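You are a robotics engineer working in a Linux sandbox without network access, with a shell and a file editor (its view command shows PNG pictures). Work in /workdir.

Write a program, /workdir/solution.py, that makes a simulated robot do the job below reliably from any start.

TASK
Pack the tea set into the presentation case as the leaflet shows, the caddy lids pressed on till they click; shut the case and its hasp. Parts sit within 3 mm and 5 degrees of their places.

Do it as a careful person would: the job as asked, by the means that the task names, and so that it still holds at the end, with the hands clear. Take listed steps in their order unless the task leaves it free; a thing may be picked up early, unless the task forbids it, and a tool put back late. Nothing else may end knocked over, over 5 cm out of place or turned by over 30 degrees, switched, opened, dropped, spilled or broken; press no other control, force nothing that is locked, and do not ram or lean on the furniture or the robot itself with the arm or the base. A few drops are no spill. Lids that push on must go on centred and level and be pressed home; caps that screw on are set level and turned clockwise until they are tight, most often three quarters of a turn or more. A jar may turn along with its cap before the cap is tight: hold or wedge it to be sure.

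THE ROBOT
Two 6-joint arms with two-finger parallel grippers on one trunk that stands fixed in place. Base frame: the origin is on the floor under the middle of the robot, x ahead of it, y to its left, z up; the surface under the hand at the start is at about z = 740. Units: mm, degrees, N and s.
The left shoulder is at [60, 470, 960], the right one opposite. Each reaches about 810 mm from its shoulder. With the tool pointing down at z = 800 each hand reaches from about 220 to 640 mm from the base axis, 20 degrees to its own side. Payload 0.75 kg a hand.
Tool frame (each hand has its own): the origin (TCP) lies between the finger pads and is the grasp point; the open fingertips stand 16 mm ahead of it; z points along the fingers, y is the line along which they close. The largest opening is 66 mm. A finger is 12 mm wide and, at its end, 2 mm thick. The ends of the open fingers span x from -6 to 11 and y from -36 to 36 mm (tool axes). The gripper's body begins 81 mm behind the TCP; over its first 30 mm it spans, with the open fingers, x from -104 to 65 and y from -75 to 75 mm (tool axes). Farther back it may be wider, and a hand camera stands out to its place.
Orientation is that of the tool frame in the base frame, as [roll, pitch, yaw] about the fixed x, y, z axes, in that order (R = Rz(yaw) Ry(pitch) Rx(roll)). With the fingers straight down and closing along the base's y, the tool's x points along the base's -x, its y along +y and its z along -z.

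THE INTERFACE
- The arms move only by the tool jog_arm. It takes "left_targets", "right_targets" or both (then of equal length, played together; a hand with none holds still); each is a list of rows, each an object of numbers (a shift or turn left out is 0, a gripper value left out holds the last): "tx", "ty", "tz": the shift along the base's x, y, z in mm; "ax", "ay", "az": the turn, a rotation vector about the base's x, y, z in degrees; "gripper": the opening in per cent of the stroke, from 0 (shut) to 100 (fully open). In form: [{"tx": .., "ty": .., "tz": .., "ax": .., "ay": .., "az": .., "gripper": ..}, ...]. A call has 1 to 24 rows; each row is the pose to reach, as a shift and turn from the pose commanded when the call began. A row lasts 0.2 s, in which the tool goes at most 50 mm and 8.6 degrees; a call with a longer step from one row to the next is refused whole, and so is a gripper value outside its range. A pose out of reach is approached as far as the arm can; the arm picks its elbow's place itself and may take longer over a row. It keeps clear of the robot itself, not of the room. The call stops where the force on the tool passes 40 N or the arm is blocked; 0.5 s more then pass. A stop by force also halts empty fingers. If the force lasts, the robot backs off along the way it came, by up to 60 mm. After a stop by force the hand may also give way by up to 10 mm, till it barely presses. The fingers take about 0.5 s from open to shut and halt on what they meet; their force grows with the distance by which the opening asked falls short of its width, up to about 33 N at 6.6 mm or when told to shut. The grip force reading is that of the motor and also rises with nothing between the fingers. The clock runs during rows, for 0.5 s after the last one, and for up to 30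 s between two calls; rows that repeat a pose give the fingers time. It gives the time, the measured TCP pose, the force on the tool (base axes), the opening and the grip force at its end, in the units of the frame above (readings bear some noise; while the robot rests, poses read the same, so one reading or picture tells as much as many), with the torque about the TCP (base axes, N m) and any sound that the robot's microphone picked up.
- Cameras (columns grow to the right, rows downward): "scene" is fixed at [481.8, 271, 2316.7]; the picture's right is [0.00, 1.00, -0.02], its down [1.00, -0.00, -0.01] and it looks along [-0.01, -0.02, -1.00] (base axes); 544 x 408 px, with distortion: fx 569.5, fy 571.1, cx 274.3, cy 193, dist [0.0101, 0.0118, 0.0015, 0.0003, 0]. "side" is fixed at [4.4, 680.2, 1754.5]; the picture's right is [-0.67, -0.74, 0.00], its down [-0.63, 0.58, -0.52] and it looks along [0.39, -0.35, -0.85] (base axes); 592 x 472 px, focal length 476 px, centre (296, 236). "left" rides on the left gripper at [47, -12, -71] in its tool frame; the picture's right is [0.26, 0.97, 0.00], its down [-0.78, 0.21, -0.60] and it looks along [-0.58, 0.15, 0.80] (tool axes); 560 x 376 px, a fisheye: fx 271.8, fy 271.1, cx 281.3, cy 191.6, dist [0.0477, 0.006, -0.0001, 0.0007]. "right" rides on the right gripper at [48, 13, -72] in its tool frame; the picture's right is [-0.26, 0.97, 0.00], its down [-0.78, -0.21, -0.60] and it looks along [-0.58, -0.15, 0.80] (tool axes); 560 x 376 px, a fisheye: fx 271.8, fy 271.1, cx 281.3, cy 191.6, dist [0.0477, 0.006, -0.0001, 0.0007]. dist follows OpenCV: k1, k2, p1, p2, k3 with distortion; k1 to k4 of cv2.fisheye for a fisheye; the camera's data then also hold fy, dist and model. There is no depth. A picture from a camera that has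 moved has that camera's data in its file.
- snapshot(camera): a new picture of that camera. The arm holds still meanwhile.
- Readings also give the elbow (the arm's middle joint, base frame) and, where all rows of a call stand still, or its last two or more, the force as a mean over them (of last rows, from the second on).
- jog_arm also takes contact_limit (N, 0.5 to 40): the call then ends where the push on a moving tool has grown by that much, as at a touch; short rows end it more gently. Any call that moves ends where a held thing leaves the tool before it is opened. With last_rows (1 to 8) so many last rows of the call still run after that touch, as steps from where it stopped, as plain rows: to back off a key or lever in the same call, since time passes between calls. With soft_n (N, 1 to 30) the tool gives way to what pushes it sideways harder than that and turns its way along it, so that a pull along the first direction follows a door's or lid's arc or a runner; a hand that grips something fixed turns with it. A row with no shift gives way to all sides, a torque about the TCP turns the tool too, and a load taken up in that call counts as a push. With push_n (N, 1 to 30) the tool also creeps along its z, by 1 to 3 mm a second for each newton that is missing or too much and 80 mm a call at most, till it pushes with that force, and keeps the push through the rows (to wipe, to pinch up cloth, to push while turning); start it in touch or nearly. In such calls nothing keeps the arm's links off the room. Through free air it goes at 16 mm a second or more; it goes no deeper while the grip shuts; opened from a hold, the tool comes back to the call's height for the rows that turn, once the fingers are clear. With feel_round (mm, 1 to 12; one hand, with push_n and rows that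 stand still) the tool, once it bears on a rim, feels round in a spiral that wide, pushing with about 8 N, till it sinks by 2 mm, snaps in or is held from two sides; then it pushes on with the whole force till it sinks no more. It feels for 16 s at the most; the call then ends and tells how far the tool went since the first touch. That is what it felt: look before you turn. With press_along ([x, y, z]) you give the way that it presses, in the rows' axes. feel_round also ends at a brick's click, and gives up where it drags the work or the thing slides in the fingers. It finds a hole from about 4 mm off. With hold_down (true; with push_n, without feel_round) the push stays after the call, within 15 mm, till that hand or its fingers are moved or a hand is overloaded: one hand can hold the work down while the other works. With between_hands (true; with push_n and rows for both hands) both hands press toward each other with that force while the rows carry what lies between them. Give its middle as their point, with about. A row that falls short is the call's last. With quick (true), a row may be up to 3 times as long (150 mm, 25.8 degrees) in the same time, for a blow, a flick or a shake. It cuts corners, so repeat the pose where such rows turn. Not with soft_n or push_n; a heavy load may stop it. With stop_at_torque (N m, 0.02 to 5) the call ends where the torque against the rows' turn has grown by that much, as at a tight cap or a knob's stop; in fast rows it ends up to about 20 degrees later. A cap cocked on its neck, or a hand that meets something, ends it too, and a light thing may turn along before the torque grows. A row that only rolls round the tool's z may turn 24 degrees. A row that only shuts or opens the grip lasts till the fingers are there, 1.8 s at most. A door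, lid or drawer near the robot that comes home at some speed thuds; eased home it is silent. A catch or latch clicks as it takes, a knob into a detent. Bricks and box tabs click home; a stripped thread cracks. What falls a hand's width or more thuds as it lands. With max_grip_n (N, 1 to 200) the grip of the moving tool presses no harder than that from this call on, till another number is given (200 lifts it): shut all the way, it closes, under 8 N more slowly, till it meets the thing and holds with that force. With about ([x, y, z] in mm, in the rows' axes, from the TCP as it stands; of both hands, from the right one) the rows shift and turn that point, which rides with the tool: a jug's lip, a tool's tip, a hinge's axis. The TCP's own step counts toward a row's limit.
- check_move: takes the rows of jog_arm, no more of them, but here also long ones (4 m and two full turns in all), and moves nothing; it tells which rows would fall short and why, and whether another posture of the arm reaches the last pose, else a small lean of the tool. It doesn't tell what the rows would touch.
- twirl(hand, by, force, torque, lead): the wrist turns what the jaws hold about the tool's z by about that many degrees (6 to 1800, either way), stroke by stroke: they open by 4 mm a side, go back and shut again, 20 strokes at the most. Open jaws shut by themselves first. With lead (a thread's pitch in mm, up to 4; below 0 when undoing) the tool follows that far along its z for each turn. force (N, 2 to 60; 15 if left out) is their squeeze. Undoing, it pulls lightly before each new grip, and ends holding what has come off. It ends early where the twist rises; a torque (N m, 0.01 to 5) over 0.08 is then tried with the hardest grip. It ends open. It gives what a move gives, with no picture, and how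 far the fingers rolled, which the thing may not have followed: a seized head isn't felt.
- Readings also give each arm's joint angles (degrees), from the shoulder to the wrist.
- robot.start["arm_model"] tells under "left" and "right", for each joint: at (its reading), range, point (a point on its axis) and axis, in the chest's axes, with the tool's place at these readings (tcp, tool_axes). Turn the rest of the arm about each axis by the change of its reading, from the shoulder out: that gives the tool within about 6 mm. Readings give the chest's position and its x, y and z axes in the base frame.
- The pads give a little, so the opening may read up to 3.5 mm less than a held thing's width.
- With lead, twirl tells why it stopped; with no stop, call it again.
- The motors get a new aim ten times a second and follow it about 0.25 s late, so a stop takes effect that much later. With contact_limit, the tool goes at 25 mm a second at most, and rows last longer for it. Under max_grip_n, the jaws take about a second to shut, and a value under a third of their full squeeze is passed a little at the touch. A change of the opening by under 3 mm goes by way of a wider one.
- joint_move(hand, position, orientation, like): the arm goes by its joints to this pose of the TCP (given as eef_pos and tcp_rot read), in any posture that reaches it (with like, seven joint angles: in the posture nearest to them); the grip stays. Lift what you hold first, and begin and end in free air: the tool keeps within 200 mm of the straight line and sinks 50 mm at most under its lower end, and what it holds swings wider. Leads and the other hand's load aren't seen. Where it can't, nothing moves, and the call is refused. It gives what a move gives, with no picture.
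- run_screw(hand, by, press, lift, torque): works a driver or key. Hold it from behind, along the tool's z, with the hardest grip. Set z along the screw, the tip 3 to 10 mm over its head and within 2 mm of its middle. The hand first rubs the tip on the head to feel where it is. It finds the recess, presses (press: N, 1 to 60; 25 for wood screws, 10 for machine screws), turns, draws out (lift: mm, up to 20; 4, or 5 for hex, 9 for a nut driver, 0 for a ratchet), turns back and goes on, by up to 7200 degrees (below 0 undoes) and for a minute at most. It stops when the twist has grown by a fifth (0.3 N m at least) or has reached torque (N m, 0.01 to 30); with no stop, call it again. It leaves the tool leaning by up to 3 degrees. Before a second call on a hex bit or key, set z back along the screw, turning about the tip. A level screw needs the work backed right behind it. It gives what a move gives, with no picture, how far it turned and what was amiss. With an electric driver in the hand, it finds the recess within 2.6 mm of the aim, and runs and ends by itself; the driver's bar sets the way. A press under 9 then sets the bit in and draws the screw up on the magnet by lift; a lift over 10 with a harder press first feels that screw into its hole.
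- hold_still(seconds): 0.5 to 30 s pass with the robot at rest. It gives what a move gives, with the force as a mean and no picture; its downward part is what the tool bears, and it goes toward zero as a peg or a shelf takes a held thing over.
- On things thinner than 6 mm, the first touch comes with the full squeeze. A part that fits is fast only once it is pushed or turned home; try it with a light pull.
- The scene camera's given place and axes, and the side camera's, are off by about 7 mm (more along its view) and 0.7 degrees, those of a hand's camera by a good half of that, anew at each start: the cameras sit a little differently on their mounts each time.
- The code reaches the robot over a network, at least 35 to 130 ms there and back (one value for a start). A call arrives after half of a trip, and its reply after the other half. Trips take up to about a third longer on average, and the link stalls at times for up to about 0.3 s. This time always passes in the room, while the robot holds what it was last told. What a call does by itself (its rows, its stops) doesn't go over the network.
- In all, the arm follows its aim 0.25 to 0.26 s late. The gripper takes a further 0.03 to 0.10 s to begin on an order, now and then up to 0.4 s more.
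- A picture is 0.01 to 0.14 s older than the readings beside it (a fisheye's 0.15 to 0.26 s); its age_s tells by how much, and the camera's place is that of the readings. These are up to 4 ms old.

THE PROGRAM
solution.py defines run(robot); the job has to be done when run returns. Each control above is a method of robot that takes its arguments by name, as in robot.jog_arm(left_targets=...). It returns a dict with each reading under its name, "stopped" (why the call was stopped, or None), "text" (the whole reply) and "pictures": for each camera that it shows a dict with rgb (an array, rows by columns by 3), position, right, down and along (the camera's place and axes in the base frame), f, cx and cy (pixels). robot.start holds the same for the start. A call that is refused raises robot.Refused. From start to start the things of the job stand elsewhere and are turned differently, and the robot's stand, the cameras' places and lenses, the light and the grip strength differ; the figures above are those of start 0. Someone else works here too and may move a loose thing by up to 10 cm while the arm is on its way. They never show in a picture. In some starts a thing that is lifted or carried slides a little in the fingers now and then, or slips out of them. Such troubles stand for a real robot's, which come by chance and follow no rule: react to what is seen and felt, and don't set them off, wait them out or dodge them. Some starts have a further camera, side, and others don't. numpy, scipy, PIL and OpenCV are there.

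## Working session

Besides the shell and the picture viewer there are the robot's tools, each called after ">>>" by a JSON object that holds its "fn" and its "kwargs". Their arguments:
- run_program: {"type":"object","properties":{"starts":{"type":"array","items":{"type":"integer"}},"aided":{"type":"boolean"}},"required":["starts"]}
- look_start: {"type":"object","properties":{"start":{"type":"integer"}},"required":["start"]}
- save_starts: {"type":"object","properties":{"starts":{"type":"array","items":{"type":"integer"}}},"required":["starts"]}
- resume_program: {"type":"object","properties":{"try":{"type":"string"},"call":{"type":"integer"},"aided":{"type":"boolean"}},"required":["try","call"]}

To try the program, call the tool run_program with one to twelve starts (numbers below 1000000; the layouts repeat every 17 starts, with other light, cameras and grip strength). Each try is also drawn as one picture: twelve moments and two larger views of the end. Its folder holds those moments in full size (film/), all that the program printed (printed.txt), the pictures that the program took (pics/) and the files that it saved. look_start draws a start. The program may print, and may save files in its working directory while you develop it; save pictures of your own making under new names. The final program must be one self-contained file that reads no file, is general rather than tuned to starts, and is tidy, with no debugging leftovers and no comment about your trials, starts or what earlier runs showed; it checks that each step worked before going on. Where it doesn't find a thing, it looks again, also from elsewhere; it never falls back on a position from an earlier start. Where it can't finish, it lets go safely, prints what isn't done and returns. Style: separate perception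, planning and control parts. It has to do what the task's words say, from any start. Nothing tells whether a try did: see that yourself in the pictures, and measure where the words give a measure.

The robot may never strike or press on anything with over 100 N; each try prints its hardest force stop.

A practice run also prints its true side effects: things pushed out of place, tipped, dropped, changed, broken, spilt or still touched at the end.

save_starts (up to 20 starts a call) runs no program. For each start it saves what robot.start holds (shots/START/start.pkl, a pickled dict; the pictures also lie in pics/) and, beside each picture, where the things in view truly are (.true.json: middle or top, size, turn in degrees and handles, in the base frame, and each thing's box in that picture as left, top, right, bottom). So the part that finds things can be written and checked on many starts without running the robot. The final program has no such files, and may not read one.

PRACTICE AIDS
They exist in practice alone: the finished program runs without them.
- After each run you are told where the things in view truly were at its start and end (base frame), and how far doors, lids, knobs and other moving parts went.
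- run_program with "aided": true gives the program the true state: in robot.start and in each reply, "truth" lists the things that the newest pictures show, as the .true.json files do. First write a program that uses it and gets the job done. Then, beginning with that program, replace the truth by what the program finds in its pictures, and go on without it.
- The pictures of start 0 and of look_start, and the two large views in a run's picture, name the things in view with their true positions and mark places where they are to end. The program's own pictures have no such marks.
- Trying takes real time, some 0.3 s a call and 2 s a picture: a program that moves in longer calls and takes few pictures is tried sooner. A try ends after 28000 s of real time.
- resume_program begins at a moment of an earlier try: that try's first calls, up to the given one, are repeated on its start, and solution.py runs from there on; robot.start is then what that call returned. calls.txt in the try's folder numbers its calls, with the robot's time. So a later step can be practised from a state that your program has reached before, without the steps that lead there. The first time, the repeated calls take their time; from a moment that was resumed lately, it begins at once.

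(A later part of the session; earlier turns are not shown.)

```bash
cd /workdir && cat src/a_base.py src/b_arm.py src/c_colour.py
```

```text
import math
import time  #DEV

import cv2
import numpy as np
from scipy.optimize import linear_sum_assignment
from scipy.spatial.transform import Rotation

cv2.setNumThreads(1)

# ======================================================================
# Geometry: poses are 4x4 matrices in mm; angles are degrees
# ======================================================================

UP = np.array([0.0, 0.0, 1.0])


def vec(*values):
    return np.array(values, float)


def unit(v):
    return v / (np.linalg.norm(v, axis=-1, keepdims=True) + 1e-12)


def norm(v):
    return float(np.linalg.norm(v))


def wrap(angle):
    return (angle + 180.0) % 360.0 - 180.0


def heading(v):
    return math.degrees(math.atan2(v[1], v[0]))


def bearing(angle):
    return vec(math.cos(math.radians(angle)), math.sin(math.radians(angle)), 0.0)


def angle_between(a, b):
    return math.degrees(math.atan2(norm(np.cross(a, b)), float(np.dot(a, b))))


def turn(rotvec):
    """Rotation matrix of a rotation vector in degrees."""
    return cv2.Rodrigues(np.radians(np.asarray(rotvec, float)))[0]


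def turn_of(R):
    return Rotation.from_matrix(R).as_rotvec(degrees=True)


def turn_z(angle):
    return turn([0.0, 0.0, angle])


def turn_onto(a, b):
    """The least rotation that takes direction a to direction b."""
    axis = np.cross(a, b)
    if norm(axis) < 1e-9:
        return np.eye(3) if np.dot(a, b) > 0 else turn(180 * unit(np.cross(a, a[[1, 2, 0]] + [0.1, 0, 0])))
    return turn(unit(axis) * angle_between(a, b))


def pose(p=(0.0, 0.0, 0.0), R=None):
    T = np.eye(4)
    T[:3, 3] = p
    if R is not None:
        T[:3, :3] = R
    return T


def inverse(T):
    return pose(-T[:3, :3].T @ T[:3, 3], T[:3, :3].T)


def apply(T, points):
    return np.asarray(points, float) @ T[:3, :3].T + T[:3, 3]


def shifted(T, shift):
    return pose(T[:3, 3] + shift, T[:3, :3])


def turned_about(T, point, R):
    return pose(point + R @ (T[:3, 3] - point), R @ T[:3, :3])


def difference(goal, T):
    """Shift and rotation vector, in the base's axes, that take T to goal."""
    return np.r_[goal[:3, 3] - T[:3, 3], turn_of(goal[:3, :3] @ T[:3, :3].T)]


def moved(T, step):
    return pose(T[:3, 3] + step[:3], turn(step[3:]) @ T[:3, :3])


def tool_axes(azimuth, lean=0.0, roll=0.0):
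    """Tool pointing down, its fingers leaning toward the azimuth, then rolled about its own z."""
    return turn_z(azimuth) @ turn([0.0, -lean, 0.0]) @ np.diag([-1.0, 1.0, -1.0]) @ turn_z(roll)


# ======================================================================
# Cameras
# ======================================================================

class Lens:
    """Maps between pixels and directions in a camera's own axes."""

    def __init__(self, picture):
        self.f = vec(picture['f'], picture.get('fy', picture['f']))
        self.c = vec(picture['cx'], picture['cy']) - 0.5
        self.fisheye = picture.get('model') == 'fisheye'
        self.k = np.r_[picture.get('dist', np.zeros(5)), np.zeros(5)][:5]
        self.height, self.width = picture['rgb'].shape[:2]

    def _bend(self, theta):
        t = theta * theta
        k = self.k
        return 1 + t * (k[0] + t * (k[1] + t * (k[2] + t * k[3])))

    def _distort(self, x, y):
        k1, k2, p1, p2, k3 = self.k
        r = np.minimum(x * x + y * y, 4.0)
        g = 1 + r * (k1 + r * (k2 + r * k3))
        return (x * g + 2 * p1 * x * y + p2 * (r + 2 * x * x),
                y * g + p1 * (r + 2 * y * y) + 2 * p2 * x * y)

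    def project(self, P):
        x, y, z = P[..., 0], P[..., 1], P[..., 2]
        if self.fisheye:
            r = np.hypot(x, y) + 1e-9
            theta = np.arctan2(r, z)
            s = theta * self._bend(theta) / r
            u, v = x * s, y * s
        else:
            z = np.maximum(z, 1.0)
            u, v = self._distort(x / z, y / z)
        return np.stack([u, v], -1) * self.f + self.c

    def rays(self, pixels):
        q = (np.asarray(pixels, float) - self.c) / self.f
        u, v = q[..., 0], q[..., 1]
        if self.fisheye:
            r = np.hypot(u, v) + 1e-9
            theta = r
            for _ in range(12):
                theta = r / self._bend(theta)
            s = np.sin(theta) / r
            return np.stack([u * s, v * s, np.cos(theta)], -1)
        x, y = u, v
        for _ in range(8):
            a, b = self._distort(x, y)
            x, y = x + u - a, y + v - b
        return unit(np.stack([x, y, np.ones_like(x)], -1))


def camera_pose(picture):
    axes = np.array([picture['right'], picture['down'], picture['along']], float).T
    return pose(picture['position'], Rotation.from_matrix(axes).as_matrix())


def read_pose(reading, side):
    R = Rotation.from_euler('xyz', reading[side + '_tcp_rot'], degrees=True).as_matrix()
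    return pose(reading[side + '_eef_pos'], R)

# ======================================================================
# The arm's geometry
# ======================================================================

SIDES = ('left', 'right')
REAL_JOINTS = [0, 1, 3, 4, 5, 6]


def spin(axis, angles):
    """Rotation matrices about the y (1) or z (2) axis for an array of angles."""
    c, s = np.cos(np.radians(angles)), np.sin(np.radians(angles))
    R = np.zeros(np.shape(angles) + (3, 3))
    i, j = (axis + 1) % 3, (axis + 2) % 3
    R[..., axis, axis] = 1.0
    R[..., i, i], R[..., i, j], R[..., j, i], R[..., j, j] = c, -s, s, c
    return R


class Linkage:
    """Kinematics of one arm. Its angles are waist, shoulder, elbow, forearm roll, wrist pitch and tool roll."""
    errors = np.zeros(6)  # how far the joints truly stand beyond what their motors read

    def __init__(self, start, side):
        model = start['arm_model'][side]
        point, at = np.array(model['point'], float), np.array(model['at'], float)
        self.side = side
        self.shoulder = point[1] + np.round(np.array(start['chest position'], float) / 5) * 5
        upper = point[3] - point[1]
        self.upper = norm(upper)
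        self.bend = angle_between(upper, UP) * np.sign(upper[0]) - at[1]
        self.fore = norm(point[5] - point[3])
        self.hand = norm(np.array(model['tcp']) - point[5])
        mirror = np.sign(model['axis'][0][2])
        self.signs = vec(mirror, 1, 1, mirror, 1, mirror)
        self.limits = np.sort(np.array(model['range'], float)[REAL_JOINTS] * self.signs[:, None], 1)

    def angles(self, reading):
        return np.array(reading[self.side + '_joint angles'], float)[REAL_JOINTS] * self.signs

    def frames(self, a):
        """Elbow, wrist, the forearm's axes and the tool's pose."""
        waist = spin(2, a[..., 0])
        elbow = self.shoulder + (waist @ spin(1, a[..., 1] + self.bend))[..., 2] * self.upper
        fore = waist @ spin(1, a[..., 1] + a[..., 2]) @ spin(2, a[..., 3])
        wrist = elbow + fore[..., 2] * self.fore
        T = np.zeros(a.shape[:-1] + (4, 4))
        T[..., :3, :3] = fore @ spin(1, a[..., 4]) @ spin(2, a[..., 5])
        T[..., :3, 3] = wrist + T[..., :3, 2] * self.hand
        T[..., 3, 3] = 1.0
        return elbow, wrist, fore, T

    def tool(self, a):
        return self.frames(a)[3]

    def balls(self, a):
        """For each row of angles, the middles of balls that enclose the elbow's housing and the forearm; and their radii."""
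        elbow, wrist = self.frames(a)[:2]
        waist = spin(2, a[:, 0])
        knee = self.shoulder + (waist @ spin(1, a[:, 1]))[..., 2] * self.upper * math.cos(math.radians(self.bend))
        forearm = elbow[:, None] + vec(0.0, 0.15, 0.35, 0.52, 0.68, 0.85)[:, None] * (wrist - elbow)[:, None]
        housing, across = np.hstack([knee[:, None], forearm[:, :2]]), 28.0 * waist[:, None, :, 1]
        return np.hstack([housing - across, housing + across, forearm[:, 2:]]), np.repeat([26.0, 34.0, 45.0], [6, 2, 2])

    def loads(self, a):
        """How gravity loads each joint, in units of what it bears with its link level."""
        elbow, _, fore, T = self.frames(a)
        across = spin(2, a[..., 0])[..., 1]
        hand = np.cross(T[..., :3, 2], -UP)
        forearm = np.cross(fore[..., 2], -UP) + 0.4 * hand
        upper = np.cross(unit(elbow - self.shoulder), -UP) + 0.7 * forearm
        moments = [0 * hand, upper * across, forearm * across, hand * fore[..., 2], hand * fore[..., 1], 0 * hand]
        return np.stack(moments, -1).sum(-2)

    def solve(self, T):
        """Angles for the poses, and how many millimetres of reach or degrees of travel each leaves to spare."""
        d = T[..., :3, 3] - T[..., :3, 2] * self.hand - self.shoulder
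        out, span = np.hypot(d[..., 0], d[..., 1]), np.linalg.norm(d, axis=-1)
        u, f = self.upper, self.fore
        lift = np.degrees(np.arccos(np.clip((u * u + span ** 2 - f * f) / (2 * u * span), -1, 1)))
        fold = np.degrees(np.arccos(np.clip((span ** 2 - u * u - f * f) / (2 * u * f), -1, 1)))
        waist = np.degrees(np.arctan2(d[..., 1], d[..., 0]))
        shoulder = np.degrees(np.arctan2(out, d[..., 2])) - lift - self.bend
        elbow = fold + self.bend
        W = np.swapaxes(spin(2, waist) @ spin(1, shoulder + elbow), -1, -2) @ T[..., :3, :3]
        a = np.stack([waist, shoulder, elbow,
                      np.degrees(np.arctan2(W[..., 1, 2], W[..., 0, 2])),
                      np.degrees(np.arccos(np.clip(W[..., 2, 2], -1, 1))),
                      np.degrees(np.arctan2(W[..., 2, 1], -W[..., 2, 0]))], -1)
        travel = np.minimum(a - self.errors - self.limits[:, 0], self.limits[:, 1] - a + self.errors) - 0.5
        spare = np.minimum.reduce([u + f - span, 1.5 * travel.min(-1), a[..., 4] - 6.0,
                                   110.0 - np.abs(a[..., 3])])
        return a, spare

    def azimuth(self, point):
        return heading(point - self.shoulder)

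    def distance(self, point):
        return norm((point - self.shoulder)[:2])


# ======================================================================
# Perception: materials, told apart by their tint (log of red and of blue over green)
# ======================================================================

DARK, TABLE, GREY, BOARD, LINING, BAMBOO, BROWN, RED, RUST, GREEN, OLIVE, NAVY, CLOTH = range(13)

TINT_STREAKS = [
    (TABLE, (-0.22, -0.06), (-0.14, -0.04)), (GREY, (-0.04, 0.0), (0.04, -0.10)),
    (GREY, (-0.03, 0.0), (-0.03, 0.14)), (BOARD, (0.13, -0.25), (0.215, -0.37)),
    (LINING, (0.16, -0.52), (0.36, -1.30)), (BAMBOO, (0.24, -0.46), (0.37, -0.70)),
    (BROWN, (0.26, -0.16), (0.42, -0.52)), (BROWN, (0.42, -0.52), (0.54, -0.90)),
    (RED, (0.50, -0.02), (1.40, -0.08)), (RUST, (0.65, -0.38), (1.20, -0.42)),
    (GREEN, (-0.38, -0.24), (-0.95, -0.47)), (OLIVE, (-0.12, -0.52), (-0.60, -0.54)),
    (NAVY, (-0.07, 0.33), (-0.22, 0.65)), (CLOTH, (-0.27, 0.44), (-0.55, 0.70))]
TINT_STEP, TINT_SPAN = 0.01, 1.6


def material_table():
    axis = np.arange(-TINT_SPAN, TINT_SPAN, TINT_STEP) + TINT_STEP / 2
    tints = np.stack(np.meshgrid(axis, axis, indexing='ij'), -1)
    distances = []
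    for _, a, b in TINT_STREAKS:
        a, b = vec(*a), vec(*b)
        along = np.clip((tints - a) @ (b - a) / norm(b - a) ** 2, 0, 1)
        distances.append(np.linalg.norm(tints - a - along[..., None] * (b - a), axis=-1))
    return np.array([streak[0] for streak in TINT_STREAKS], np.uint8)[np.argmin(distances, 0)]


MATERIAL_OF_TINT = material_table()


def tint_cells(image):
    level = np.log(cv2.GaussianBlur(image, (0, 0), 0.5) + 3)
    cells = (level[..., [0, 2]] - level[..., [1]] + TINT_SPAN) / TINT_STEP
    return np.clip(cells, 0, len(MATERIAL_OF_TINT) - 1).astype(int)


def materials(image):
    cells = tint_cells(image)
    return np.where(image.max(2) < 16, DARK, MATERIAL_OF_TINT[cells[..., 0], cells[..., 1]]).astype(np.uint8)


def among(labels, kinds):
    table = np.zeros(256, bool)
    table[list(kinds)] = True
    return table[labels]


def white_balance(picture):
    """Gains that give the table top and the wooden boards their known tints."""
    image = np.asarray(picture['rgb'])[..., :3].astype(np.float32)
    cells = tint_cells(image)[image.max(2) > 45]
    counts = np.zeros(MATERIAL_OF_TINT.shape)
    np.add.at(counts, (cells[:, 0], cells[:, 1]), 1)
    counts = cv2.GaussianBlur(counts, (0, 0), 1.5)
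    span = 18

    def around(tint):
        i, j = (round((t + TINT_SPAN) / TINT_STEP) for t in tint)
        return counts[i - span:i + span + 1, j - span:j + span + 1]

    both = around((-0.17, -0.05)) * (around((0.17, -0.32)) + 0.1 * around((0.18, -0.6)))
    i, j = np.unravel_index(both.argmax(), both.shape)
    return np.exp(-vec(i - span + 0.5, 0, j - span + 0.5) * TINT_STEP)
```

```bash
cd /workdir && cat src/p_job.py src/o_handle.py
```

```text
# ======================================================================
# The job
# ======================================================================

MISHAPS = (Trouble, ValueError, IndexError, cv2.error)


class Job:
    """Does the steps in their order, and recovers from what goes wrong in them."""

    def __init__(self, robot):
        self.rig = Rig(robot)
        self.world, self.handler = self.rig.world, Handler(self.rig)
        self.inspected = False

    def work(self):
        world, hauler, closer = self.world, Hauler(self.rig), Closer(self.rig)
        self.insist('finding the parts', lambda: world.parts, self.rig.take_stock)
        self.insist('turning the case toward the robot', lambda: any(part.place for part in world.parts) or hauler.is_done(), hauler.step, 16)
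        for _ in range(3):
            for place in PLACES:
                self.insist('packing the ' + place.name, lambda: world.packed(place), lambda: self.fill(place), 12)
            self.insist('checking the parts', lambda: self.inspected or self.open_places(), self.inspect)
            if self.inspected:
                break
        else:
            raise Trouble('parts keep leaving their places')
        self.insist('shutting the lid', lambda: not world.lid_angle, closer.lower_lid)
        self.insist('shutting the hasp', lambda: world.hasp_shut, closer.push_hasp)
        self.insist('clearing the hands', lambda: all(map(self.rig.is_parked, self.rig.arms)), self.rig.park_both)

    def open_places(self):
        return [place for place in PLACES if not self.world.packed(place)]

    def insist(self, what, is_done, step, tries=4):
        """Repeats a step till it is done, but not after the same mishap four times; after each it recovers first."""
        mishap, mishaps = None, []
        for _ in range(tries):
            try:
                if mishap:
                    self.recover(mishap)
                    mishap = None
                if is_done():
                    return
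                checkpoint(self, what)  #DEV
                step()
            except MISHAPS as raised:
                mishap = raised
                mishaps.append(str(mishap))
                print('%s: %s' % (what, mishap))
                dev_trouble(mishap)  #DEV
                if mishaps.count(str(mishap)) == 4:
                    break
        if mishap or not is_done():
            raise Trouble(what + ' has failed')

    def recover(self, mishap):
        """Frees the hands, and looks again at whatever may have moved."""
        rig, lost = self.rig, mishap.part if isinstance(mishap, Lost) else None
        self.world.parts = [part for part in self.world.parts if part is not lost]
        for arm in rig.arms:
            if arm.load is lost:
                arm.carry(None, None)
            if not rig.is_parked(arm):
                if not arm.load:
                    arm.set_gap(min(arm.gap + 8.0, FULL_GAP))
                if arm.pose[2, 3] < TABLE_Z + 130.0:
                    arm.follow([shifted(arm.pose, 40.0 * UP) if arm.load else backed_off(arm.pose, 50.0)], CREEP, free=False)
        if lost:
            return rig.take_stock()
        rig.get_bearings()
        for arm in rig.arms:
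            if arm.load:
                self.handler.put(arm, LegPlanner(rig, arm.load).way_down(arm))

    def fill(self, place):
        """Carries a part one leg toward the place; what has fallen into the case comes first."""
        world = self.world
        if not any(part.shape is place.shape and not part.place for part in world.parts):
            self.rig.take_stock()
        loose = [part for part in world.parts if not part.place]
        fallen = [part for part in loose if world.over_case(part.middle)]
        for part in fallen:
            if not part.refused and world.place_under(part):
                return self.handler.judge(part, world.place_under(part), [])
        parts = [part for part in fallen or loose if part.shape is place.shape]
        if parts:
            part, leg = plan_leg(self.rig, parts, world.target_at(place))
        elif fallen:
            part, leg = fallen[0], LegPlanner(self.rig, fallen[0]).fetch()
            if not leg:
                raise Lost(part, 'cannot be taken out of the case')
        else:
            return self.find_at(place)
        say(' leg', place.name, leg.arm.side, 'risk %.2f' % leg.risk, 'lean %.0f' % lean_of(part.T @ leg.grasp), 'tilt %.0f' % part.tilt, 'final' if leg.target.place else leg.target.T[:3, 3])  #DEV
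        self.handler.carry(part, leg)

    def find_at(self, place):
        """Looks whether a part that is found nowhere else has dropped right into its place."""
        world, part = self.world, Part(place.shape, self.world.case @ place.T)
        seen = see_packed(world, self.rig.close_looks(part.top), part, place)
        if seen.merit < WELL_SEEN or not world.is_seated(seen, place, 3.0):
            raise Trouble('the %s is not found' % place.shape.name)
        world.parts.append(seen)

    def inspect(self):
        """Looks at each part that lies uppermost in the case, and closer at one that seems to be off its place."""
        rig, world = self.rig, self.world
        parts = [world.packed(place) for place in PLACES if not any(other.base is place for other in PLACES)]
        tops = np.array([part.top for part in parts])
        views = rig.survey(tops)

        def sits(part, views):
            seen = see_packed(world, views, part, part.place)
            say('   inspected', part.place.name, 'merit %.2f' % seen.merit, len(views))  #DEV
            return seen.merit > SEEN and world.is_seated(seen, part.place, 2.0)

        for part, top in zip(parts, tops):
            if not sits(part, [view for view, _ in best_sights(world, views, top, 2)]) and not sits(part, rig.close_looks(top)):
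                raise Lost(part, 'has left its place')
        self.handler.straighten(world.packed(PLACES[0]))
        self.inspected = True

    def give_up(self, reason):
        """Sets down what is held, clears the hands, and says what is not done."""
        for _ in range(3):
            try:
                self.recover(reason)
                self.rig.park_both()
                break
            except MISHAPS as raised:
                reason = raised
        left = ['the %s is not packed' % place.name for place in self.open_places()]
        left += ['the lid is not shut'] * bool(self.world.lid_angle) + ['the hasp is not shut'] * (not self.world.hasp_shut)
        print('Not done: %s.' % '; '.join(left or ['the hands are not clear']))


def run(robot):
    job = Job(robot)
    try:
        job.work()
        print('The tea set is packed; the case and its hasp are shut.')
    except Trouble as trouble:
        print('Giving up: %s.' % trouble)
        job.give_up(trouble)


# ======================================================================
# Control: taking parts and setting them down
# ======================================================================

GENTLE_GRIP, LIGHT_GRIP, FIRM_GRIP, FULL_GRIP = 5.0, 12.0, 32.0, 200.0
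GRIP_FORCES = {TEAPOT: 20.0, PITCHER: 20.0, **dict.fromkeys((RED_CADDY, GREEN_CADDY) + CADDY_LIDS, FIRM_GRIP)}
DELICATE = (INFUSER, SIEVE, CUP)  # they need no squeeze while they hang upright
SEEN, WELL_SEEN = 0.45, 0.53
BLOCKED = 3.8  # a load that stays so far above where it is sent rests on something


class Handler:
    """Carries parts, one leg at a time."""

    def __init__(self, rig):
        self.rig, self.world, self.eyes = rig, rig.world, rig.eyes
        self.refusals = dict.fromkeys(PLACES, 0)  # how often a part has been found sitting badly there
        self.clicked = set()  # the places at which a lid has clicked

    def carry(self, part, leg):
        if self.take(part, leg):
            self.put(leg.arm, leg.target)

    def take(self, part, leg):
        """Picks the part up, unless a close look shows that the grasp has to be planned anew."""
        arm, shape, grip = leg.arm, part.shape, part.grip
        ahead = apply(inverse(leg.grasp), shape.body)
        clear = min(21.0 - ahead[np.abs(ahead[:, 0]) < 16.0, 2].min(), HOVER)
        self.rig.travel(arm, backed_off(part.T @ leg.grasp, HOVER), grip.opening(OPEN_PLAY))
        if not self.is_in_place(arm, part):
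            return False
        arm.follow([backed_off(part.T @ leg.grasp, clear)], rest=2)
        if not self.is_in_place(arm, part):
            arm.back_off(HOVER - clear)
            return False
        if not arm.reach_in(part.T @ leg.grasp, clear):
            raise Lost(part, 'cannot be reached as it was seen')
        force = GRIP_FORCES.get(shape, LIGHT_GRIP)
        arm.set_gap(0.0, max_grip_n=force)
        say('   grip', arm.miss(part.T @ leg.grasp), 'gap', arm.gap, 'width', grip.width)  #DEV
        if not grip.width - 6.0 < arm.gap < grip.width + 3.0:
            raise Lost(part, 'is not between the fingers')
        hold = inverse(arm.pose) @ part.T
        hold[1, 3] -= apply(hold, UP * grip.height)[1]
        sunk = max(float(self.world.ground(part.middle)) - part.T[2, 3], 0.0) if part.tilt < 35 else 0.0
        arm.carry(part, hold)
        arm.clicked = False
        if shape in DELICATE and part.tilt < 10.0:
            force = GENTLE_GRIP
        arm.follow([shifted(arm.pose, UP * (24.0 + sunk))], CREEP, free=False, max_grip_n=force)
        say('   lifted gap', arm.gap, 'force', self.rig.robot.last[arm.side + '_finger_force'])  #DEV
        return True

    def is_in_place(self, arm, part):
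        """Looks at the part, and tells whether it is near enough to where it was for its grasp to stay good."""
        shape, view = part.shape, self.eyes.look(arm)
        seen = see_again(self.world, view, part)
        dev_view('hover', view, seen, part)  #DEV
        if seen.merit < SEEN:
            raise Lost(part, 'is not where it was')
        if shape.round:
            seen.T = pose(seen.T[:3, 3], turn_onto(part.T[:3, 2], seen.T[:3, 2]) @ part.T[:3, :3])
        change, part.T = difference(seen.T, part.T), seen.T
        return norm(change[:3]) < 7.0 and norm(change[3:]) < 9.0

    def put(self, arm, target):
        """Sets the arm's load down at the target; tells the world where it has come to rest."""
        for _ in range(6):
            seat = self.line_up(arm, target)
            if self.enter(arm, seat, target) and self.bring_home(arm, seat, target):
                return self.let_go(arm, target, seat)
            self.world.calibration.loosen('case', (2.0, 2.0, 0.7))
            arm.follow([shifted(seat, UP * (target.entry + 10.0))], CREEP, free=False)
        raise Trouble('the %s does not go into its place' % arm.load.shape.name)

    def aim(self, arm, target):
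        """The tool's pose with the load on the target, as a function that follows what further looks reveal."""
        part, world = arm.load, self.world
        target = world.target_at(target.place) if target.place else target
        risks, poses = LegPlanner(self.rig, part).place_risks(arm, target, inverse(arm.hold)[None], 8.0)
        say('   put risk %.2f' % risks.min())  #DEV
        if not np.isfinite(risks.min()):
            raise Trouble('the %s cannot be set down as it is held' % part.shape.name)
        risks = risks[:, 0] * np.where(are_alike(poses[:, 0], arm.pose), 0.5, 1.0)
        rest = poses[risks.argmin(), 0] @ arm.hold
        in_case = inverse(world.case) @ rest
        return lambda: (world.case @ in_case if target.place else rest) @ inverse(arm.hold)

    def line_up(self, arm, target):
        """Brings the load just over the target; gives the tool's pose with the load seated."""
        seat, part = self.aim(arm, target), arm.load
        for looks in range(7):
            before = seat()
            off = difference(before, arm.pose)
            near = norm(off[:2]) < 25.0 and norm(off[3:]) < 8.0
            if near:
                arm.follow([shifted(before, UP * (target.entry + 8.0))], CREEP, rest=2)
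            else:
                self.rig.travel(arm, shifted(before, UP * (target.entry + 20.0)))
            hold = arm.hold  #DEV
            view = self.eyes.look(arm)
            dev_view('held', view, part, Part(part.shape, arm.pose @ hold))  #DEV
            if target.place and 'case' in view.astray:
                raise Trouble('the case is not where it was')
            if target.place and part.merit < SEEN:
                raise Trouble('the %s does not sit in the fingers as it should' % part.shape.name)
            change = difference(seat(), before)
            if norm(change[3:]) > 7.0:
                seat = self.aim(arm, target)
            elif not target.place or near and (norm(change[:3]) < 2.5 or looks > 3):
                return seat()
        raise Trouble('the %s cannot be lined up' % part.shape.name)

    def enter(self, arm, seat, target):
        """Takes the load past the rim of its place; tells whether it has gone in, as far as its height can tell."""
        foot, stop = arm.hold[:3, 3], stop_height(arm, target)
        path = way_in(self.rig, arm, seat, target)
        arm.follow(path[:1], CREEP, rest=2)
        arm.settle(path[0], 0.9 if target.place else 2.5, foot, 4)
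        say('   above', arm.miss(path[0], foot), 'stop %.1f' % stop)  #DEV
        if not target.place:
            return True
        arm.follow(path[1:], (2.5, 2.5), free=False, rest=2)
        say('   entered', arm.miss(seat, foot), 'entry', target.entry, 'turn', difference(arm.pose, seat)[3:])  #DEV
        passed = max(target.entry - 4.0, stop + 2.2)
        if arm.height_over(seat) > passed:
            arm.descend(seat, max(target.entry - 9.0, stop - 0.5))
        return arm.height_over(seat) < passed

    def bring_home(self, arm, seat, target):
        """Takes the load the rest of its way down; tells whether it may be let go."""
        if target.place and arm.load.shape in CADDY_LIDS:
            return self.press_home(arm, seat, target.place)
        foot, stop = arm.hold[:3, 3], stop_height(arm, target)
        if target.place and target.place.base and norm(arm.miss(seat, foot)[:2]) > 1.2:
            arm.settle(shifted(seat, UP * (stop + 3.0)), 0.9, foot, 2)
            say('   centred', arm.miss(seat, foot))  #DEV
        short = arm.height_over(seat) - stop
        if short > 1.5:
            short = arm.descend(seat, stop) - stop
        on_rim = target.place and short > BLOCKED and target.entry - stop - short < 8.0
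        if short > 2.0 and not on_rim:
            short = min(arm.descend(seat, stop - min(short, 3.5)) - stop, short)
        return not target.place or short < BLOCKED

    def press_home(self, arm, seat, place):
        """Presses a caddy's lid down, harder and harder, till it clicks or goes astray; tells whether it has clicked."""
        inward = -bearing(arm.linkage.azimuth(seat[:3, 3]))
        for depth in (1.0, 8.0, 16.0, 25.0, 35.0):
            if not arm.clicked:
                arm.follow([shifted(seat, depth * (0.25 * inward - UP))], (5.0, 4.0), free=False, rest=3)
            miss = arm.miss(seat, arm.hold[:3, 3])
            say('   pressed', depth, miss, arm.force, arm.clicked)  #DEV
            if arm.clicked or norm(miss[:2]) > 5.0 or not -3.5 < miss[2] < (4.5 if depth > 1.0 else 7.0):
                break
        arm.relax()
        self.world.calibration.loosen('case', (2.0, 2.0, 0.7))
        if arm.clicked:
            self.clicked.add(place)
        return arm.clicked

    def let_go(self, arm, target, seat):
        """Opens the fingers, backs off, and sees how the part has come to rest."""
        part, place, world = arm.load, target.place, self.world
        T, gap = seat @ arm.hold, part.grip.opening(RELEASE_PLAY)
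        for _ in range(3):
            arm.set_gap(gap)
            if arm.gap > gap - 3.5:
                break
            say('   wedged', arm.gap, arm.height_over(seat))  #DEV
            arm.set_gap(0.0)
            arm.follow([shifted(arm.pose, 3.0 * UP)], CREEP, free=False, rest=2)
        arm.carry(None, None)
        if not place:
            T = world.dropped(part.shape, pose(T[:3, 3], turn_z(heading(T[:3, 0]))) if T[2, 2] > 0.8 else T)
        part.T, part.place, part.grip = T, place, part.shape.grips[0]
        arm.back_off()
        if place:
            world.calibration.loosen('case', (0.7, 0.7, 0.25))
            return self.judge(part, place, [self.eyes.look(arm)])
        view = self.eyes.look(arm)
        seen = see_again(world, view, part)
        dev_view('left', view, seen, part)  #DEV
        if seen.merit < SEEN:
            raise Lost(part, 'is not seen where it was set down')
        part.T = seen.T

    def judge(self, part, place, views):
        """Takes the part for packed, or leaves it to be set there anew, each time with more leeway.

        Where the views leave a doubt, it looks from other sides. Once in, the infuser and a caddy's lid cannot be
        lifted without what bears them.
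        """
        world = self.world
        leeway = 4.0 if part.shape in CADDY_LIDS else 2.0 if part.shape is INFUSER else 0.3 * self.refusals[place]
        seen = see_packed(world, views, part, place) if views else Part(part.shape, part.T)
        if views: dev_view('left', views[0], seen, part)  #DEV
        part.place = None
        if seen.merit < WELL_SEEN or not world.is_seated(seen, place, leeway):
            views = views + self.rig.close_looks(part.top)
            seen = see_packed(world, views, part, place)
            dev_view('again', views[-1], seen, part)  #DEV
        if seen.merit < SEEN:
            raise Lost(part, 'is not seen where it was set down')
        if world.is_seated(seen, place, leeway) and (part.shape not in CADDY_LIDS or place in self.clicked):
            part.T, part.place = world.seated(seen, place), place
        else:
            part.T, part.refused = seen.T, True
            self.refusals[place] += 1
            self.clicked.discard(place)

    def straighten(self, teapot):
        """Turns the packed teapot back by its neck, if what was put into it has left it askew."""
        rig, world = self.rig, self.world
        for _ in range(3):
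            seen = see_packed(world, rig.close_looks(teapot.top), teapot, teapot.place)
            say('   teapot #%d merit %.2f skew %.1f' % (rig.robot.n, seen.merit, world.skew(seen)))  #DEV
            skew = world.skew(seen)
            if abs(skew) < 2.0:
                return
            arm, grasp = plan_twist(rig, teapot)
            rig.take_hold(arm, grasp, TEAPOT_NECK.grips[0].width, LIGHT_GRIP)
            foot = apply(world.case, teapot.place.T[:3, 3])
            arm.follow([turned_about(arm.pose, foot, turn_z(-1.3 * skew))], (2.0, 1.0), free=False, rest=2)
            arm.set_gap(TEAPOT_NECK.grips[0].opening(RELEASE_PLAY))
            arm.back_off()
            teapot.T = pose(foot, turn_z(heading(seen.T[:3, 0]) - skew))


class Hauler:
    """Slides the case round to face the robot."""

    def __init__(self, rig):
        self.rig, self.world, self.handler = rig, rig.world, Handler(rig)

    def is_done(self):
        return is_handy(self.world) and not stranded(self.rig, self.world.case)

    def step(self):
        """Moves a part out of the case's way, or the case away from such a part, or else pulls the case along its way."""
        way, blockers = way_round(self.world)
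        blockers += [part for part in stranded(self.rig, self.world.case if is_handy(self.world) else way[-1])
                     if part not in blockers]
        say(' way', [(*T[:2, 3].round().tolist(), round(heading(T[:3, 0]))) for T in way[::4]], [p.shape.name for p in blockers])  #DEV

        def keep_out(points, radius):
            return np.min([case_clearance(way, points + UP * height).min(0) for height in (10.0, 55.0)], 0) < radius + 26.0

        if blockers:
            legs = {part: LegPlanner(self.rig, part).fetch(keep_out) for part in blockers}
            part = min(blockers, key=lambda part: legs[part].risk if legs[part] else np.inf)
            leg, aside = legs[part], way_aside(self.world, part)
            if leg and (leg.risk < RISKY or len(aside) < 3):
                return self.handler.carry(part, leg)
            if len(aside) > 2:
                way = aside
        self.pull(way)

    def pull(self, way):
        haul, world = plan_haul(self.rig, way), self.world
        arm = haul.arm
        say(' haul', arm.side, haul.width, haul.grasp[:2, 3], 'lean %.0f' % lean_of(haul.grasp), len(haul.way), '%.2f' % haul.merit)  #DEV
        self.rig.take_hold(arm, haul.grasp, haul.width, FULL_GRIP)
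        grasp, before = inverse(world.case) @ arm.pose, world.landmarks()
        goal = haul.way[-1] @ grasp
        arm.follow(haul.way @ grasp, (12.0, 3.0), free=False, rest=2)
        say('   pulled', difference(arm.pose, goal), arm.gap)  #DEV
        lag = np.clip(difference(goal, arm.pose) * vec(1, 1, 0, 0, 0, 1), -12.0, 12.0)
        arm.follow([moved(goal, 1.6 * lag)], (6.0, 2.0), free=False, rest=2)
        say('   pulled', difference(arm.pose, goal), arm.gap)  #DEV
        arm.relax()
        world.calibration.set_landmark('case', arm.pose @ inverse(grasp))
        world.follow(before)
        case = world.case  #DEV
        arm.set_gap(haul.width + OPEN_PLAY)
        arm.back_off()
        self.rig.get_bearings()
        say('   case', world.case[:2, 3], heading(world.case[:3, 0]), 'slip', difference(world.case, case))  #DEV
```

```bash
cd /workdir && cat src/m_control.py src/n_rig.py src/o_shut.py
```

```text
# ======================================================================
# Control: moving a soft arm accurately
# ======================================================================

ROW_KEYS = ('tx', 'ty', 'tz', 'ax', 'ay', 'az')
CREEP = (10.0, 4.0)


class Drive:
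    """A Kalman filter on how an arm trails its command: by gravity, by a dead band against its motion, and by a drift.

    The commanded pose itself is never read, so a shift of it and a turn about its own axes are estimated too.
    """
    OFFSET, SAG, BAND, DRIFT = (slice(i, i + 6) for i in range(0, 24, 6))
    NOISE, WANDER = vec(0.12, 0.1, 0.12, 0.14, 0.15, 0.2), vec(0.05, 0.14, 0.12, 0.1, 0.1, 0.08)

    def __init__(self, linkage, angles):
        self.linkage = linkage
        self.x = np.r_[np.zeros(6), 0, -0.8, -0.55, -0.4, -0.2, 0, 0.11, 0.68, 0.43, 0.09, 0.12, 0.18, np.zeros(6)]
        self.P = np.diag(np.r_[np.zeros(6), 0, 0.12, 0.15, 0.6, 0.5, 0, 0.03, 0.08, 0.06, 0.04, 0.04, 0.05, self.WANDER] ** 2)
        self.command = None
        self.restart(angles)

    def restart(self, angles):
        """Guesses the command afresh from where the arm rests."""
        self.command = self.linkage.tool(angles + self.lag(angles, 0.0))
        self.P[self.OFFSET], self.P[:, self.OFFSET] = 0.0, 0.0
        self.P[self.OFFSET, self.OFFSET] = np.diag(vec(3.0, 3.0, 4.0, 0.8, 0.8, 0.4) ** 2)

    def terms(self, angles, lead):
        """The factors of the sags, the dead bands and the drifts in the joints' lags; lead is from -1 to 1."""
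        loads = self.linkage.loads(angles)
        return loads, lead * (1 + vec(0, 0.8, 0.3, 0, 0, 0) * (np.abs(loads) - 1)), np.ones_like(loads)

    def lag(self, angles, lead):
        return sum(term * self.x[block] for term, block in zip(self.terms(angles, lead), (self.SAG, self.BAND, self.DRIFT)))

    def wander(self, travel):
        keep = 0.97 * math.exp(-travel / 40.0)
        self.x[self.DRIFT] *= keep
        self.P[self.DRIFT] *= keep
        self.P[:, self.DRIFT] *= keep
        self.P[self.DRIFT, self.DRIFT] += np.diag(self.WANDER ** 2 * (1 - keep ** 2))

    def _offset(self, step):
        return pose(self.command[:3, 3] + step[:3], self.command[:3, :3] @ turn(step[3:]))

    def learn(self, angles, lead, slid):
        """Takes in where the joints that slid came to rest."""
        aims = self.linkage.solve(np.array([self._offset(step) for step in np.vstack([np.zeros(6), 0.01 * np.eye(6)])]))[0]
        H = np.hstack([(aims[0] - aims[1:]).T / 0.01] + [np.diag(term) for term in self.terms(angles, lead)])[slid]
        surprise = (aims[0] - angles - self.lag(angles, lead))[slid]
        S = H @ self.P @ H.T + np.diag(self.NOISE[slid] ** 2)
        S *= max(1.0, surprise @ np.linalg.solve(S, surprise) / 20.0)
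        gain = self.P @ H.T @ np.linalg.inv(S)
        self.x += gain @ surprise
        self.P -= gain @ H @ self.P
        self.command = self._offset(self.x[self.OFFSET])
        self.x[self.OFFSET] = 0.0


class Arm:
    """Takes a tool to true poses."""

    def __init__(self, robot, side, calibration):
        self.robot, self.side, self.calibration = robot, side, calibration
        self.linkage = calibration.linkages[side]
        self.load, self.hold, self.clicked = None, None, False
        self.shunned = []  # poses to which it has failed to get
        self.take(robot.start)
        self.drive = Drive(self.linkage, self.angles)

    def take(self, reading):
        self.angles = self.linkage.solve(read_pose(reading, self.side))[0]
        self.gap = reading[self.side + '_finger_gap']
        self.force = np.array(reading[self.side + '_force'], float)  #DEV
        self.calibration.travel(self.side, self.angles)
        self.carry(self.load, self.hold)

    def carry(self, part, hold):
        """From now on the part, if any, rides with the tool, at the pose hold in its frame."""
        self.load, self.hold = part, hold
        if part:
            part.T = self.pose @ hold

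    def balls(self, gap=0.0):
        """The hand, with the fingers at least so wide, and its load, as balls in the tool's frame."""
        balls = hand_balls(max(self.gap, gap))
        if self.load:
            points = apply(self.hold, np.vstack(self.load.shape.hulls))
            balls = np.vstack([balls, np.c_[points, np.zeros(len(points))]])
        return balls

    @property
    def pose(self):
        return self.calibration.tool(self.side, self.angles)

    def send(self, commands, **options):
        """Plays commanded poses; gap sets the fingers' opening (mm) from the first row on."""
        gap = options.pop('gap', None)
        extra = {} if gap is None else {'gripper': float(np.clip(100.0 * gap / FULL_GAP, 0.0, 100.0))}
        commands = [T for a, b in zip([self.drive.command] + commands, commands) for T in between(a, b, 48.0, 8.3)]
        for first in range(0, len(commands), 24):
            chunk, begin = commands[first:first + 24], self.angles
            rows = [dict(zip(ROW_KEYS, difference(T, self.drive.command).tolist()), **extra) for T in chunk]
            try:
                reply = self.robot.jog_arm(**{self.side + '_targets': rows}, **options)
            except self.robot.Refused as refusal:
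                raise Trouble('a move was refused: %s' % refusal)
            self.take(reply)
            self.clicked |= any(sound in (reply.get('heard') or '') for sound in ('snap', 'click'))
            self.drive.command = chunk[-1]
            self.drive.wander(norm(self.angles - begin))
            if reply['stopped'] or 'out of reach' in reply['text']:
                self.drive.restart(self.angles)
            if reply['stopped']:
                break
        if self.load and gap is None and self.gap < self.load.grip.width - 7.0:
            raise Lost(self.load, 'has slipped out of the fingers')
        return reply

    def follow(self, path, pace=(36.0, 7.0), free=True, rest=1, **options):
        """Moves through true poses. Only a free move, which touches nothing, tells how the joints trail."""
        path = [T for a, b in zip([self.pose] + list(path), path) for T in between(a, b, *pace)]
        goals = self.calibration.angles_for(self.side, np.array(path))[0]
        begin, leads = self.angles, [np.zeros(6)]
        for step in np.diff(np.vstack([begin, goals]), axis=0):
            leads.append(np.clip(leads[-1] + 14.0 * step, -1.0, 1.0))
        aims = np.clip(goals + self.drive.lag(goals, np.array(leads[1:])), *(self.linkage.limits + [0.2, -0.2]).T)
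        commands = list(self.linkage.tool(aims))
        reply = self.send(commands + commands[-1:] * rest, **options)
        slid = (np.abs(leads[-1]) > 0.95) & (np.abs(self.angles - begin) > 0.06)
        if free and not reply['stopped'] and 'out of reach' not in reply['text'] and slid.any():
            self.drive.learn(self.angles, leads[-1], slid)
        return reply

    def miss(self, T, point=(0.0, 0.0, 0.0)):
        """How far a point of the tool is from where it is with the tool at T."""
        return apply(self.pose, point) - apply(T, point)

    def height_over(self, seat):
        """How far the load's foot is above where it is with the tool at the seat."""
        return self.miss(seat, self.hold[:3, 3])[2]

    def settle(self, T, tolerance, point=(0.0, 0.0, 0.0), tries=4):
        """Corrects the pose till the point is within the tolerance, or twice that in height."""
        for _ in range(tries):
            if norm(self.miss(T, point) * vec(1, 1, 0.5)) < tolerance:
                break
            self.follow([T], rest=2)
        return norm(self.miss(T, point) * vec(1, 1, 0.5))

    def reach_in(self, goal, clear):
        """Lines up so far clear of a pose and creeps to it along the tool's axis; tells whether it got there."""
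        self.settle(backed_off(goal, clear), 1.5)
        self.follow([goal], CREEP, rest=2)
        say('   reached', self.miss(goal))  #DEV
        arrived = norm(self.miss(goal)) < 7.0 and self.settle(goal, 1.6, tries=2) < 3.5
        self.relax()
        return arrived

    def relax(self):
        """Takes the strain off the joints, so that the tool neither presses nor creeps on."""
        self.follow([self.pose], free=False)

    def descend(self, seat, height):
        """Lowers the load toward a height over its seat; gives the height to which it has got."""
        self.follow([shifted(seat, UP * height)], (4.0, 4.0) if self.height_over(seat) < height + 14.0 else CREEP,
                    free=False, rest=2)
        say('   lowered', self.miss(seat, self.hold[:3, 3]), 'aim %.1f' % height)  #DEV
        return self.height_over(seat)

    def back_off(self, distance=HOVER):
        self.follow([backed_off(self.pose, min(20.0, distance)), backed_off(self.pose, distance)], (20.0, 6.0), rest=2)

    def set_gap(self, gap, **options):
        return self.send([self.drive.command], gap=gap, **options)


class Rig:
    """Both arms, with their cameras, in the world."""

    def __init__(self, robot):
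        self.robot = robot
        self.calibration = Calibration(robot.start, {side: Linkage(robot.start, side) for side in SIDES})
        self.world = World(self.calibration)
        self.eyes = Eyes(robot, self.world)
        self.arms = [Arm(robot, side, self.calibration) for side in SIDES]
        self.vain_eyes = []  # where the cameras were in searches that have left a part missing

    def other(self, arm):
        return self.arms[arm is self.arms[0]]

    def parking_pose(self, arm):
        y = self.world.middle[1]
        azimuth = arm.linkage.azimuth(vec(330.0, max(y + 380.0, 430.0) if arm.side == 'left' else max(y - 480.0, -470.0), 0.0))
        return pose(arm.linkage.shoulder + 265.0 * bearing(azimuth), tool_axes(azimuth))

    def parked_hand(self, arm):
        return block(*HAND_BOUNDS, self.parking_pose(arm))

    def solids_for(self, arm, but=()):
        """All that the arm has to keep clear of, the other hand as it is parked included."""
        return self.world.solids(but) + [self.parked_hand(self.other(arm))]

    def admits(self, arm, poses, room):
        """Which of the poses leave so much room to the arm with its hand open, and are like none that it has failed at."""
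        good = arm_room(arm.linkage, poses, hand_balls(FULL_GAP), self.solids_for(arm)) > room
        for T in arm.shunned:
            good &= ~are_alike(poses, T)
        return good

    def is_parked(self, arm):
        return norm(arm.miss(self.parking_pose(arm))) < 30.0

    def park(self, arm):
        if not self.is_parked(arm):
            idle = block(*HAND_BOUNDS, self.other(arm).pose)
            self._go(arm, self.parking_pose(arm), self.world.solids([arm.load]) + [idle], None if arm.load else FULL_GAP)

    def park_both(self):
        for arm in self.arms:
            self.park(arm)

    def travel(self, arm, goal, gap=None):
        """Takes the hand and its load to a pose, after the other one has made way."""
        self.park(self.other(arm))
        self._go(arm, goal, self.solids_for(arm, [arm.load]), gap)

    def _go(self, arm, goal, solids, gap):
        """Follows a route; if it can be, a load stays well over the table."""
        over_table = self.world.edge + 70.0 if arm.load else -np.inf
        limits = [(20.0, over_table), (12.0, over_table)] + [(12.0, -np.inf)] * bool(arm.load) + [(5.0, -np.inf)]
        routes = (plan_route(arm.linkage, arm.pose, goal, arm.balls(gap or 0.0), solids, *limit) for limit in limits)
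        route = next(filter(None, routes), None)
        if not route or arm.follow(route, rest=2, gap=gap)['stopped'] or arm.settle(goal, 12.0, tries=1) > 15.0:
            arm.shunned.append(goal)
            raise Trouble('the %s arm %s' % (arm.side, 'was held up on its way' if route else 'finds no free way'))

    def take_hold(self, arm, grasp, width, force):
        """Shuts the fingers on the case or on something packed; the grasp is given in the case's frame."""
        world = self.world
        self.travel(arm, backed_off(world.case @ grasp, HOVER), width + OPEN_PLAY)
        self.check_case(arm)
        arm.follow([backed_off(world.case @ grasp, 20.0)], rest=2)
        self.check_case(arm)
        if not arm.reach_in(world.case @ grasp, 20.0):
            raise Trouble('the case cannot be reached as it was seen')
        arm.set_gap(0.0, max_grip_n=force)
        say('   grip', arm.miss(world.case @ grasp), 'gap', arm.gap)  #DEV
        if abs(arm.gap - width) > 6.0:
            raise Trouble('the fingers have missed their hold')

    def check_case(self, arm):
        if 'case' in self.eyes.look(arm).astray:
            raise Trouble('the case is not where it was')

    def get_bearings(self):
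        """Moves the hands aside and finds the case and the boards; gives the view from above."""
        if not self.world.board_names and not self.world.survey_from_above(self.eyes.overhead(self.robot.start['pictures']['scene'])):
            raise Trouble('the case or a board is not in sight')
        self.park_both()
        return self.eyes.find_landmarks()

    def take_stock(self):
        """Looks for the parts whose places are not known, and takes closer looks at whatever is in doubt."""
        world = self.world
        world.unknown = []
        views = self.survey(self.busy_points(self.get_bearings()))
        visited = []
        for rounds_left in (3, 2, 1, 0):
            found, doubtful = find_parts(world, views, world.middle[:2] + (-230, -600), world.middle[:2] + (375, 580))
            fresh = [spot for spot in doubtful if all(norm(spot - other) > 25.0 for other in visited)]
            unsure = [part for part in found if rounds_left and any(norm((part.middle - spot)[:2]) < 35.0 for spot in fresh)]
            world.parts += [part for part in found if part not in unsure]
            say('  stock', [(p.shape.name, round(p.merit, 2), p.middle.round(), round(p.tilt)) for p in found if p.merit < 0.7 or len(found) < 4], 'unsure', len(unsure), 'spots', len(fresh), 'missing', [s.name for s in world.missing()])  #DEV
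            world.unknown = [spot for spot in doubtful if world.missing()
                             and all(norm((part.middle - spot)[:2]) > 35.0 for part in world.parts)]
            if not world.missing() or not fresh or not rounds_left:
                break
            for spot in fresh[:len(world.missing()) + 1]:
                visited.append(spot)
                views += self.close_looks(spot)
        self.vain_eyes = self.vain_eyes + [view.eye for view in views] if world.missing() else []

    def close_looks(self, spot):
        """Up to two close views of a spot, from different sides."""
        options = []
        for arm in self.arms:
            poses = close_viewpoints(arm.linkage, spot + 10.0 * UP)
            eyes = (poses @ self.calibration.mount(arm.side))[:, :3, 3]
            good = self.admits(arm, poses, 14.0) & ~self.world.behind_case(eyes, spot[None], 10.0)[:, 0]
            options += [(arm, T, unit(eye - spot)) for T, eye in zip(poses[good], eyes[good])]
        views = []
        while options and len(views) < 2:
            arm, T, sight = max(options, key=lambda option: option[2][2] - 0.1 * self.is_parked(option[0]))
            options = [option for option in options if angle_between(option[2], sight) > 28.0]
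            self.travel(arm, T, FULL_GAP)
            views.append(self.eyes.look(arm))
        return views

    def outlooks(self, arm, points):
        """The poses from which the arm's camera can look down at the table, each with how well it shows each point."""
        poses = viewpoints(arm.linkage)
        poses = poses[self.admits(arm, poses, 25.0)]
        cameras = poses @ self.calibration.mount(arm.side)
        return poses, np.concatenate([sight_quality(self.world, self.eyes.blank[arm.side], cameras[i:i + 100], points)
                                      for i in range(0, len(poses), 100)])

    def acquaint(self, arm):
        """Takes the view that shows most of the landmarks, to learn the arm's errors."""
        world = self.world
        points = np.vstack([apply(T, world.landmark_outline(name, 900.0 * UP).point[::3] + UP)
                            for name, T in world.landmarks().items()])
        poses, qualities = self.outlooks(arm, points)
        self.travel(arm, poses[np.sqrt(qualities).sum(1).argmax()], FULL_GAP)
        return self.eyes.look(arm)

    def survey(self, points, most=16):
        """Takes views till each point has been shown well twice; gives the views."""
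        options = [(arm, T, quality) for arm in self.arms for T, quality in zip(*self.outlooks(arm, points))]
        qualities = np.array([option[2] for option in options])
        places = np.array([T[:3, 3] for _, T, _ in options])
        eyes = np.array([(T @ self.calibration.mount(arm.side))[:3, 3] for arm, T, _ in options])
        for eye in self.vain_eyes:
            qualities[np.linalg.norm(eyes - eye, axis=1) < 70.0] *= 0.5
        chosen, need, enough = [], np.full(len(points), 2.0), max(0.03 * len(points), 1.5)
        while len(chosen) < most:
            gains = np.minimum(qualities, need) @ np.minimum(need, 1.5)
            if gains.max() < enough:
                break
            best = gains.argmax()
            chosen.append(options[best][:2])
            need = np.maximum(need - qualities[best], 0.0)
            nearby = np.linalg.norm(places - places[best], axis=1) < 90.0
            qualities[nearby] *= np.where(qualities[best] > 0.2, 0.2, 1.0)
        views = []
        for arm in sorted(self.arms, key=self.is_parked):
            poses = [T for owner, T in chosen if owner is arm]
            if not self.world.parts:
                views.append(self.acquaint(arm))
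            while poses:
                nearest = np.argmin([norm((arm.linkage.solve(T)[0] - arm.angles) * vec(2, 2, 2, 1, 1, 0.5)) for T in poses])
                T = poses.pop(nearest)
                if self.admits(arm, T[None], 12.0)[0]:
                    self.travel(arm, T, FULL_GAP)
                    views.append(self.eyes.look(arm))
        for view in views:
            self.eyes.relocate(view)
        return views

    def busy_points(self, view):
        """Points of the work area in which an overhead view shows neither bare ground nor a known part."""
        chart, world = Chart(view, TABLE_Z + 15.0), self.world
        known = np.zeros_like(view.hidden)
        for hull in world.covers():
            paint_hull(known, view, hull)
        busy = ~among(chart.labels, (TABLE, BOARD)) & (sample(grown(known, 2), view.project(chart.points)) == 0)
        busy = cv2.dilate(cv2.morphologyEx(np.uint8(busy), cv2.MORPH_OPEN, np.ones((3, 3))), np.ones((5, 5)))
        points = chart.points[::5, ::5][busy[::5, ::5] > 0]
        points = points[world.in_work_area(points) & ~world.over_case(points, 15.0)]
        in_case = apply(world.case, [(x, y, INSERT_TOP) for x in range(-140, 141, 35) for y in range(-80, 81, 40)])
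        return np.vstack([points, in_case]) if world.parts else points


class Closer:
    """Shuts the lid and its hasp."""

    def __init__(self, rig):
        self.rig, self.world, self.eyes = rig, rig.world, rig.eyes

    def lower_lid(self):
        rig, world = self.rig, self.world
        arm, sweep = plan_lid(rig)
        say(' lid', arm.side, 'lean %.0f %.0f' % tuple(lean_of(sweep[[0, -1]])))  #DEV
        poses = world.case @ sweep
        rig.travel(arm, poses[0] @ pose(-35.0 * UP), HASP_OPENING)
        view = self.eyes.look(arm)
        dev_note('hasp', view, world)  #DEV
        seen = see_hasp(world, view)
        if not seen:
            raise Trouble('the hasp is not where it should be')
        angle, shift = seen
        shift += (world.case @ (hasp_pose(world.lid_angle, angle) - lid_pose(world.lid_angle)) @ np.r_[HASP_PINCH, 1.0])[:3]
        world.lid_touched = True
        shift += self.pinch(arm, shifted(poses[0], shift))
        poses[:, :3, 3] += np.linspace(1.0, -0.5, len(poses)).clip(0.0)[:, None] * shift
        self.lead(arm, poses[1:])
        arm.set_gap(HASP_OPENING)
        arm.back_off()
        world.lid_angle = 0.0
        rig.get_bearings()

    @staticmethod
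    def pinch(arm, T):
        """Pinches the hasp ever less deep, till it lies well on the pads, clear of the hollow behind them; gives the shift."""
        holds = 0
        for depth in np.arange(4.0, -13.0, -4.0):
            goal = T @ pose(depth * UP)
            arm.follow([goal], CREEP, rest=2)
            arm.settle(goal, 1.5, tries=2)
            arm.set_gap(0.0, max_grip_n=FIRM_GRIP)
            say('   pinched', depth, arm.gap, arm.miss(goal))  #DEV
            holds += abs(arm.gap - 2 * HASP_HALF) < 1.5
            if arm.gap < HASP_HALF:
                break
            if holds == 2:
                return arm.miss(T) @ T[:3, 2] * T[:3, 2]
            arm.set_gap(2 * HASP_HALF + 10.0)
        raise Trouble('the hasp is not between the fingers')

    def lead(self, arm, poses):
        """Leads the lid along its arc in stretches; after each, the arc's radius gives way to what the hand has met."""
        outward = spokes(self.world.case, poses)
        for stretch in np.split(np.arange(len(poses)), range(4, len(poses) - 18, 4)):
            stopped, last = arm.follow(poses[stretch], free=False)['stopped'], stretch[-1]
            say('   led', last, arm.gap, difference(arm.pose, poses[last]), 'radial %.1f' % (arm.miss(poses[last]) @ outward[last]), arm.force)  #DEV
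            dev_snap(self.rig, arm)  #DEV
            if stopped:
                return
            poses[:, :3, 3] += outward * (arm.miss(poses[last]) @ outward[last] - 0.5)

    def push_hasp(self):
        rig, world = self.rig, self.world
        arm, sweep = plan_hasp(rig)
        say(' hasp', arm.side, 'lean %.0f' % lean_of(sweep[0]))  #DEV
        self.check_hasp(arm)
        if world.hasp_shut:
            return
        rig.travel(arm, world.case @ sweep[0] @ pose(-35.0 * UP), 0.0)
        arm.follow(world.case @ np.vstack([sweep, [shifted(sweep[-1], vec(0.0, 5.0, 0.0))]]), CREEP, free=False, rest=2)
        say('   pushed', difference(arm.pose, world.case @ sweep[-1]), arm.force)  #DEV
        arm.back_off()
        world.calibration.loosen('case', (3.0, 3.0, 1.0))
        self.check_hasp(arm)

    def check_hasp(self, arm):
        self.rig.travel(arm, hasp_viewpoint(self.rig, arm), FULL_GAP)
        view = self.eyes.look(arm)
        dev_note('hasp', view, self.world)  #DEV
        seen = see_hasp(self.world, view)
        if 'case' in view.astray or not seen:
            raise Trouble('the case or its hasp is not where it was')
        self.world.hasp_shut = seen[0] > 84.0
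```

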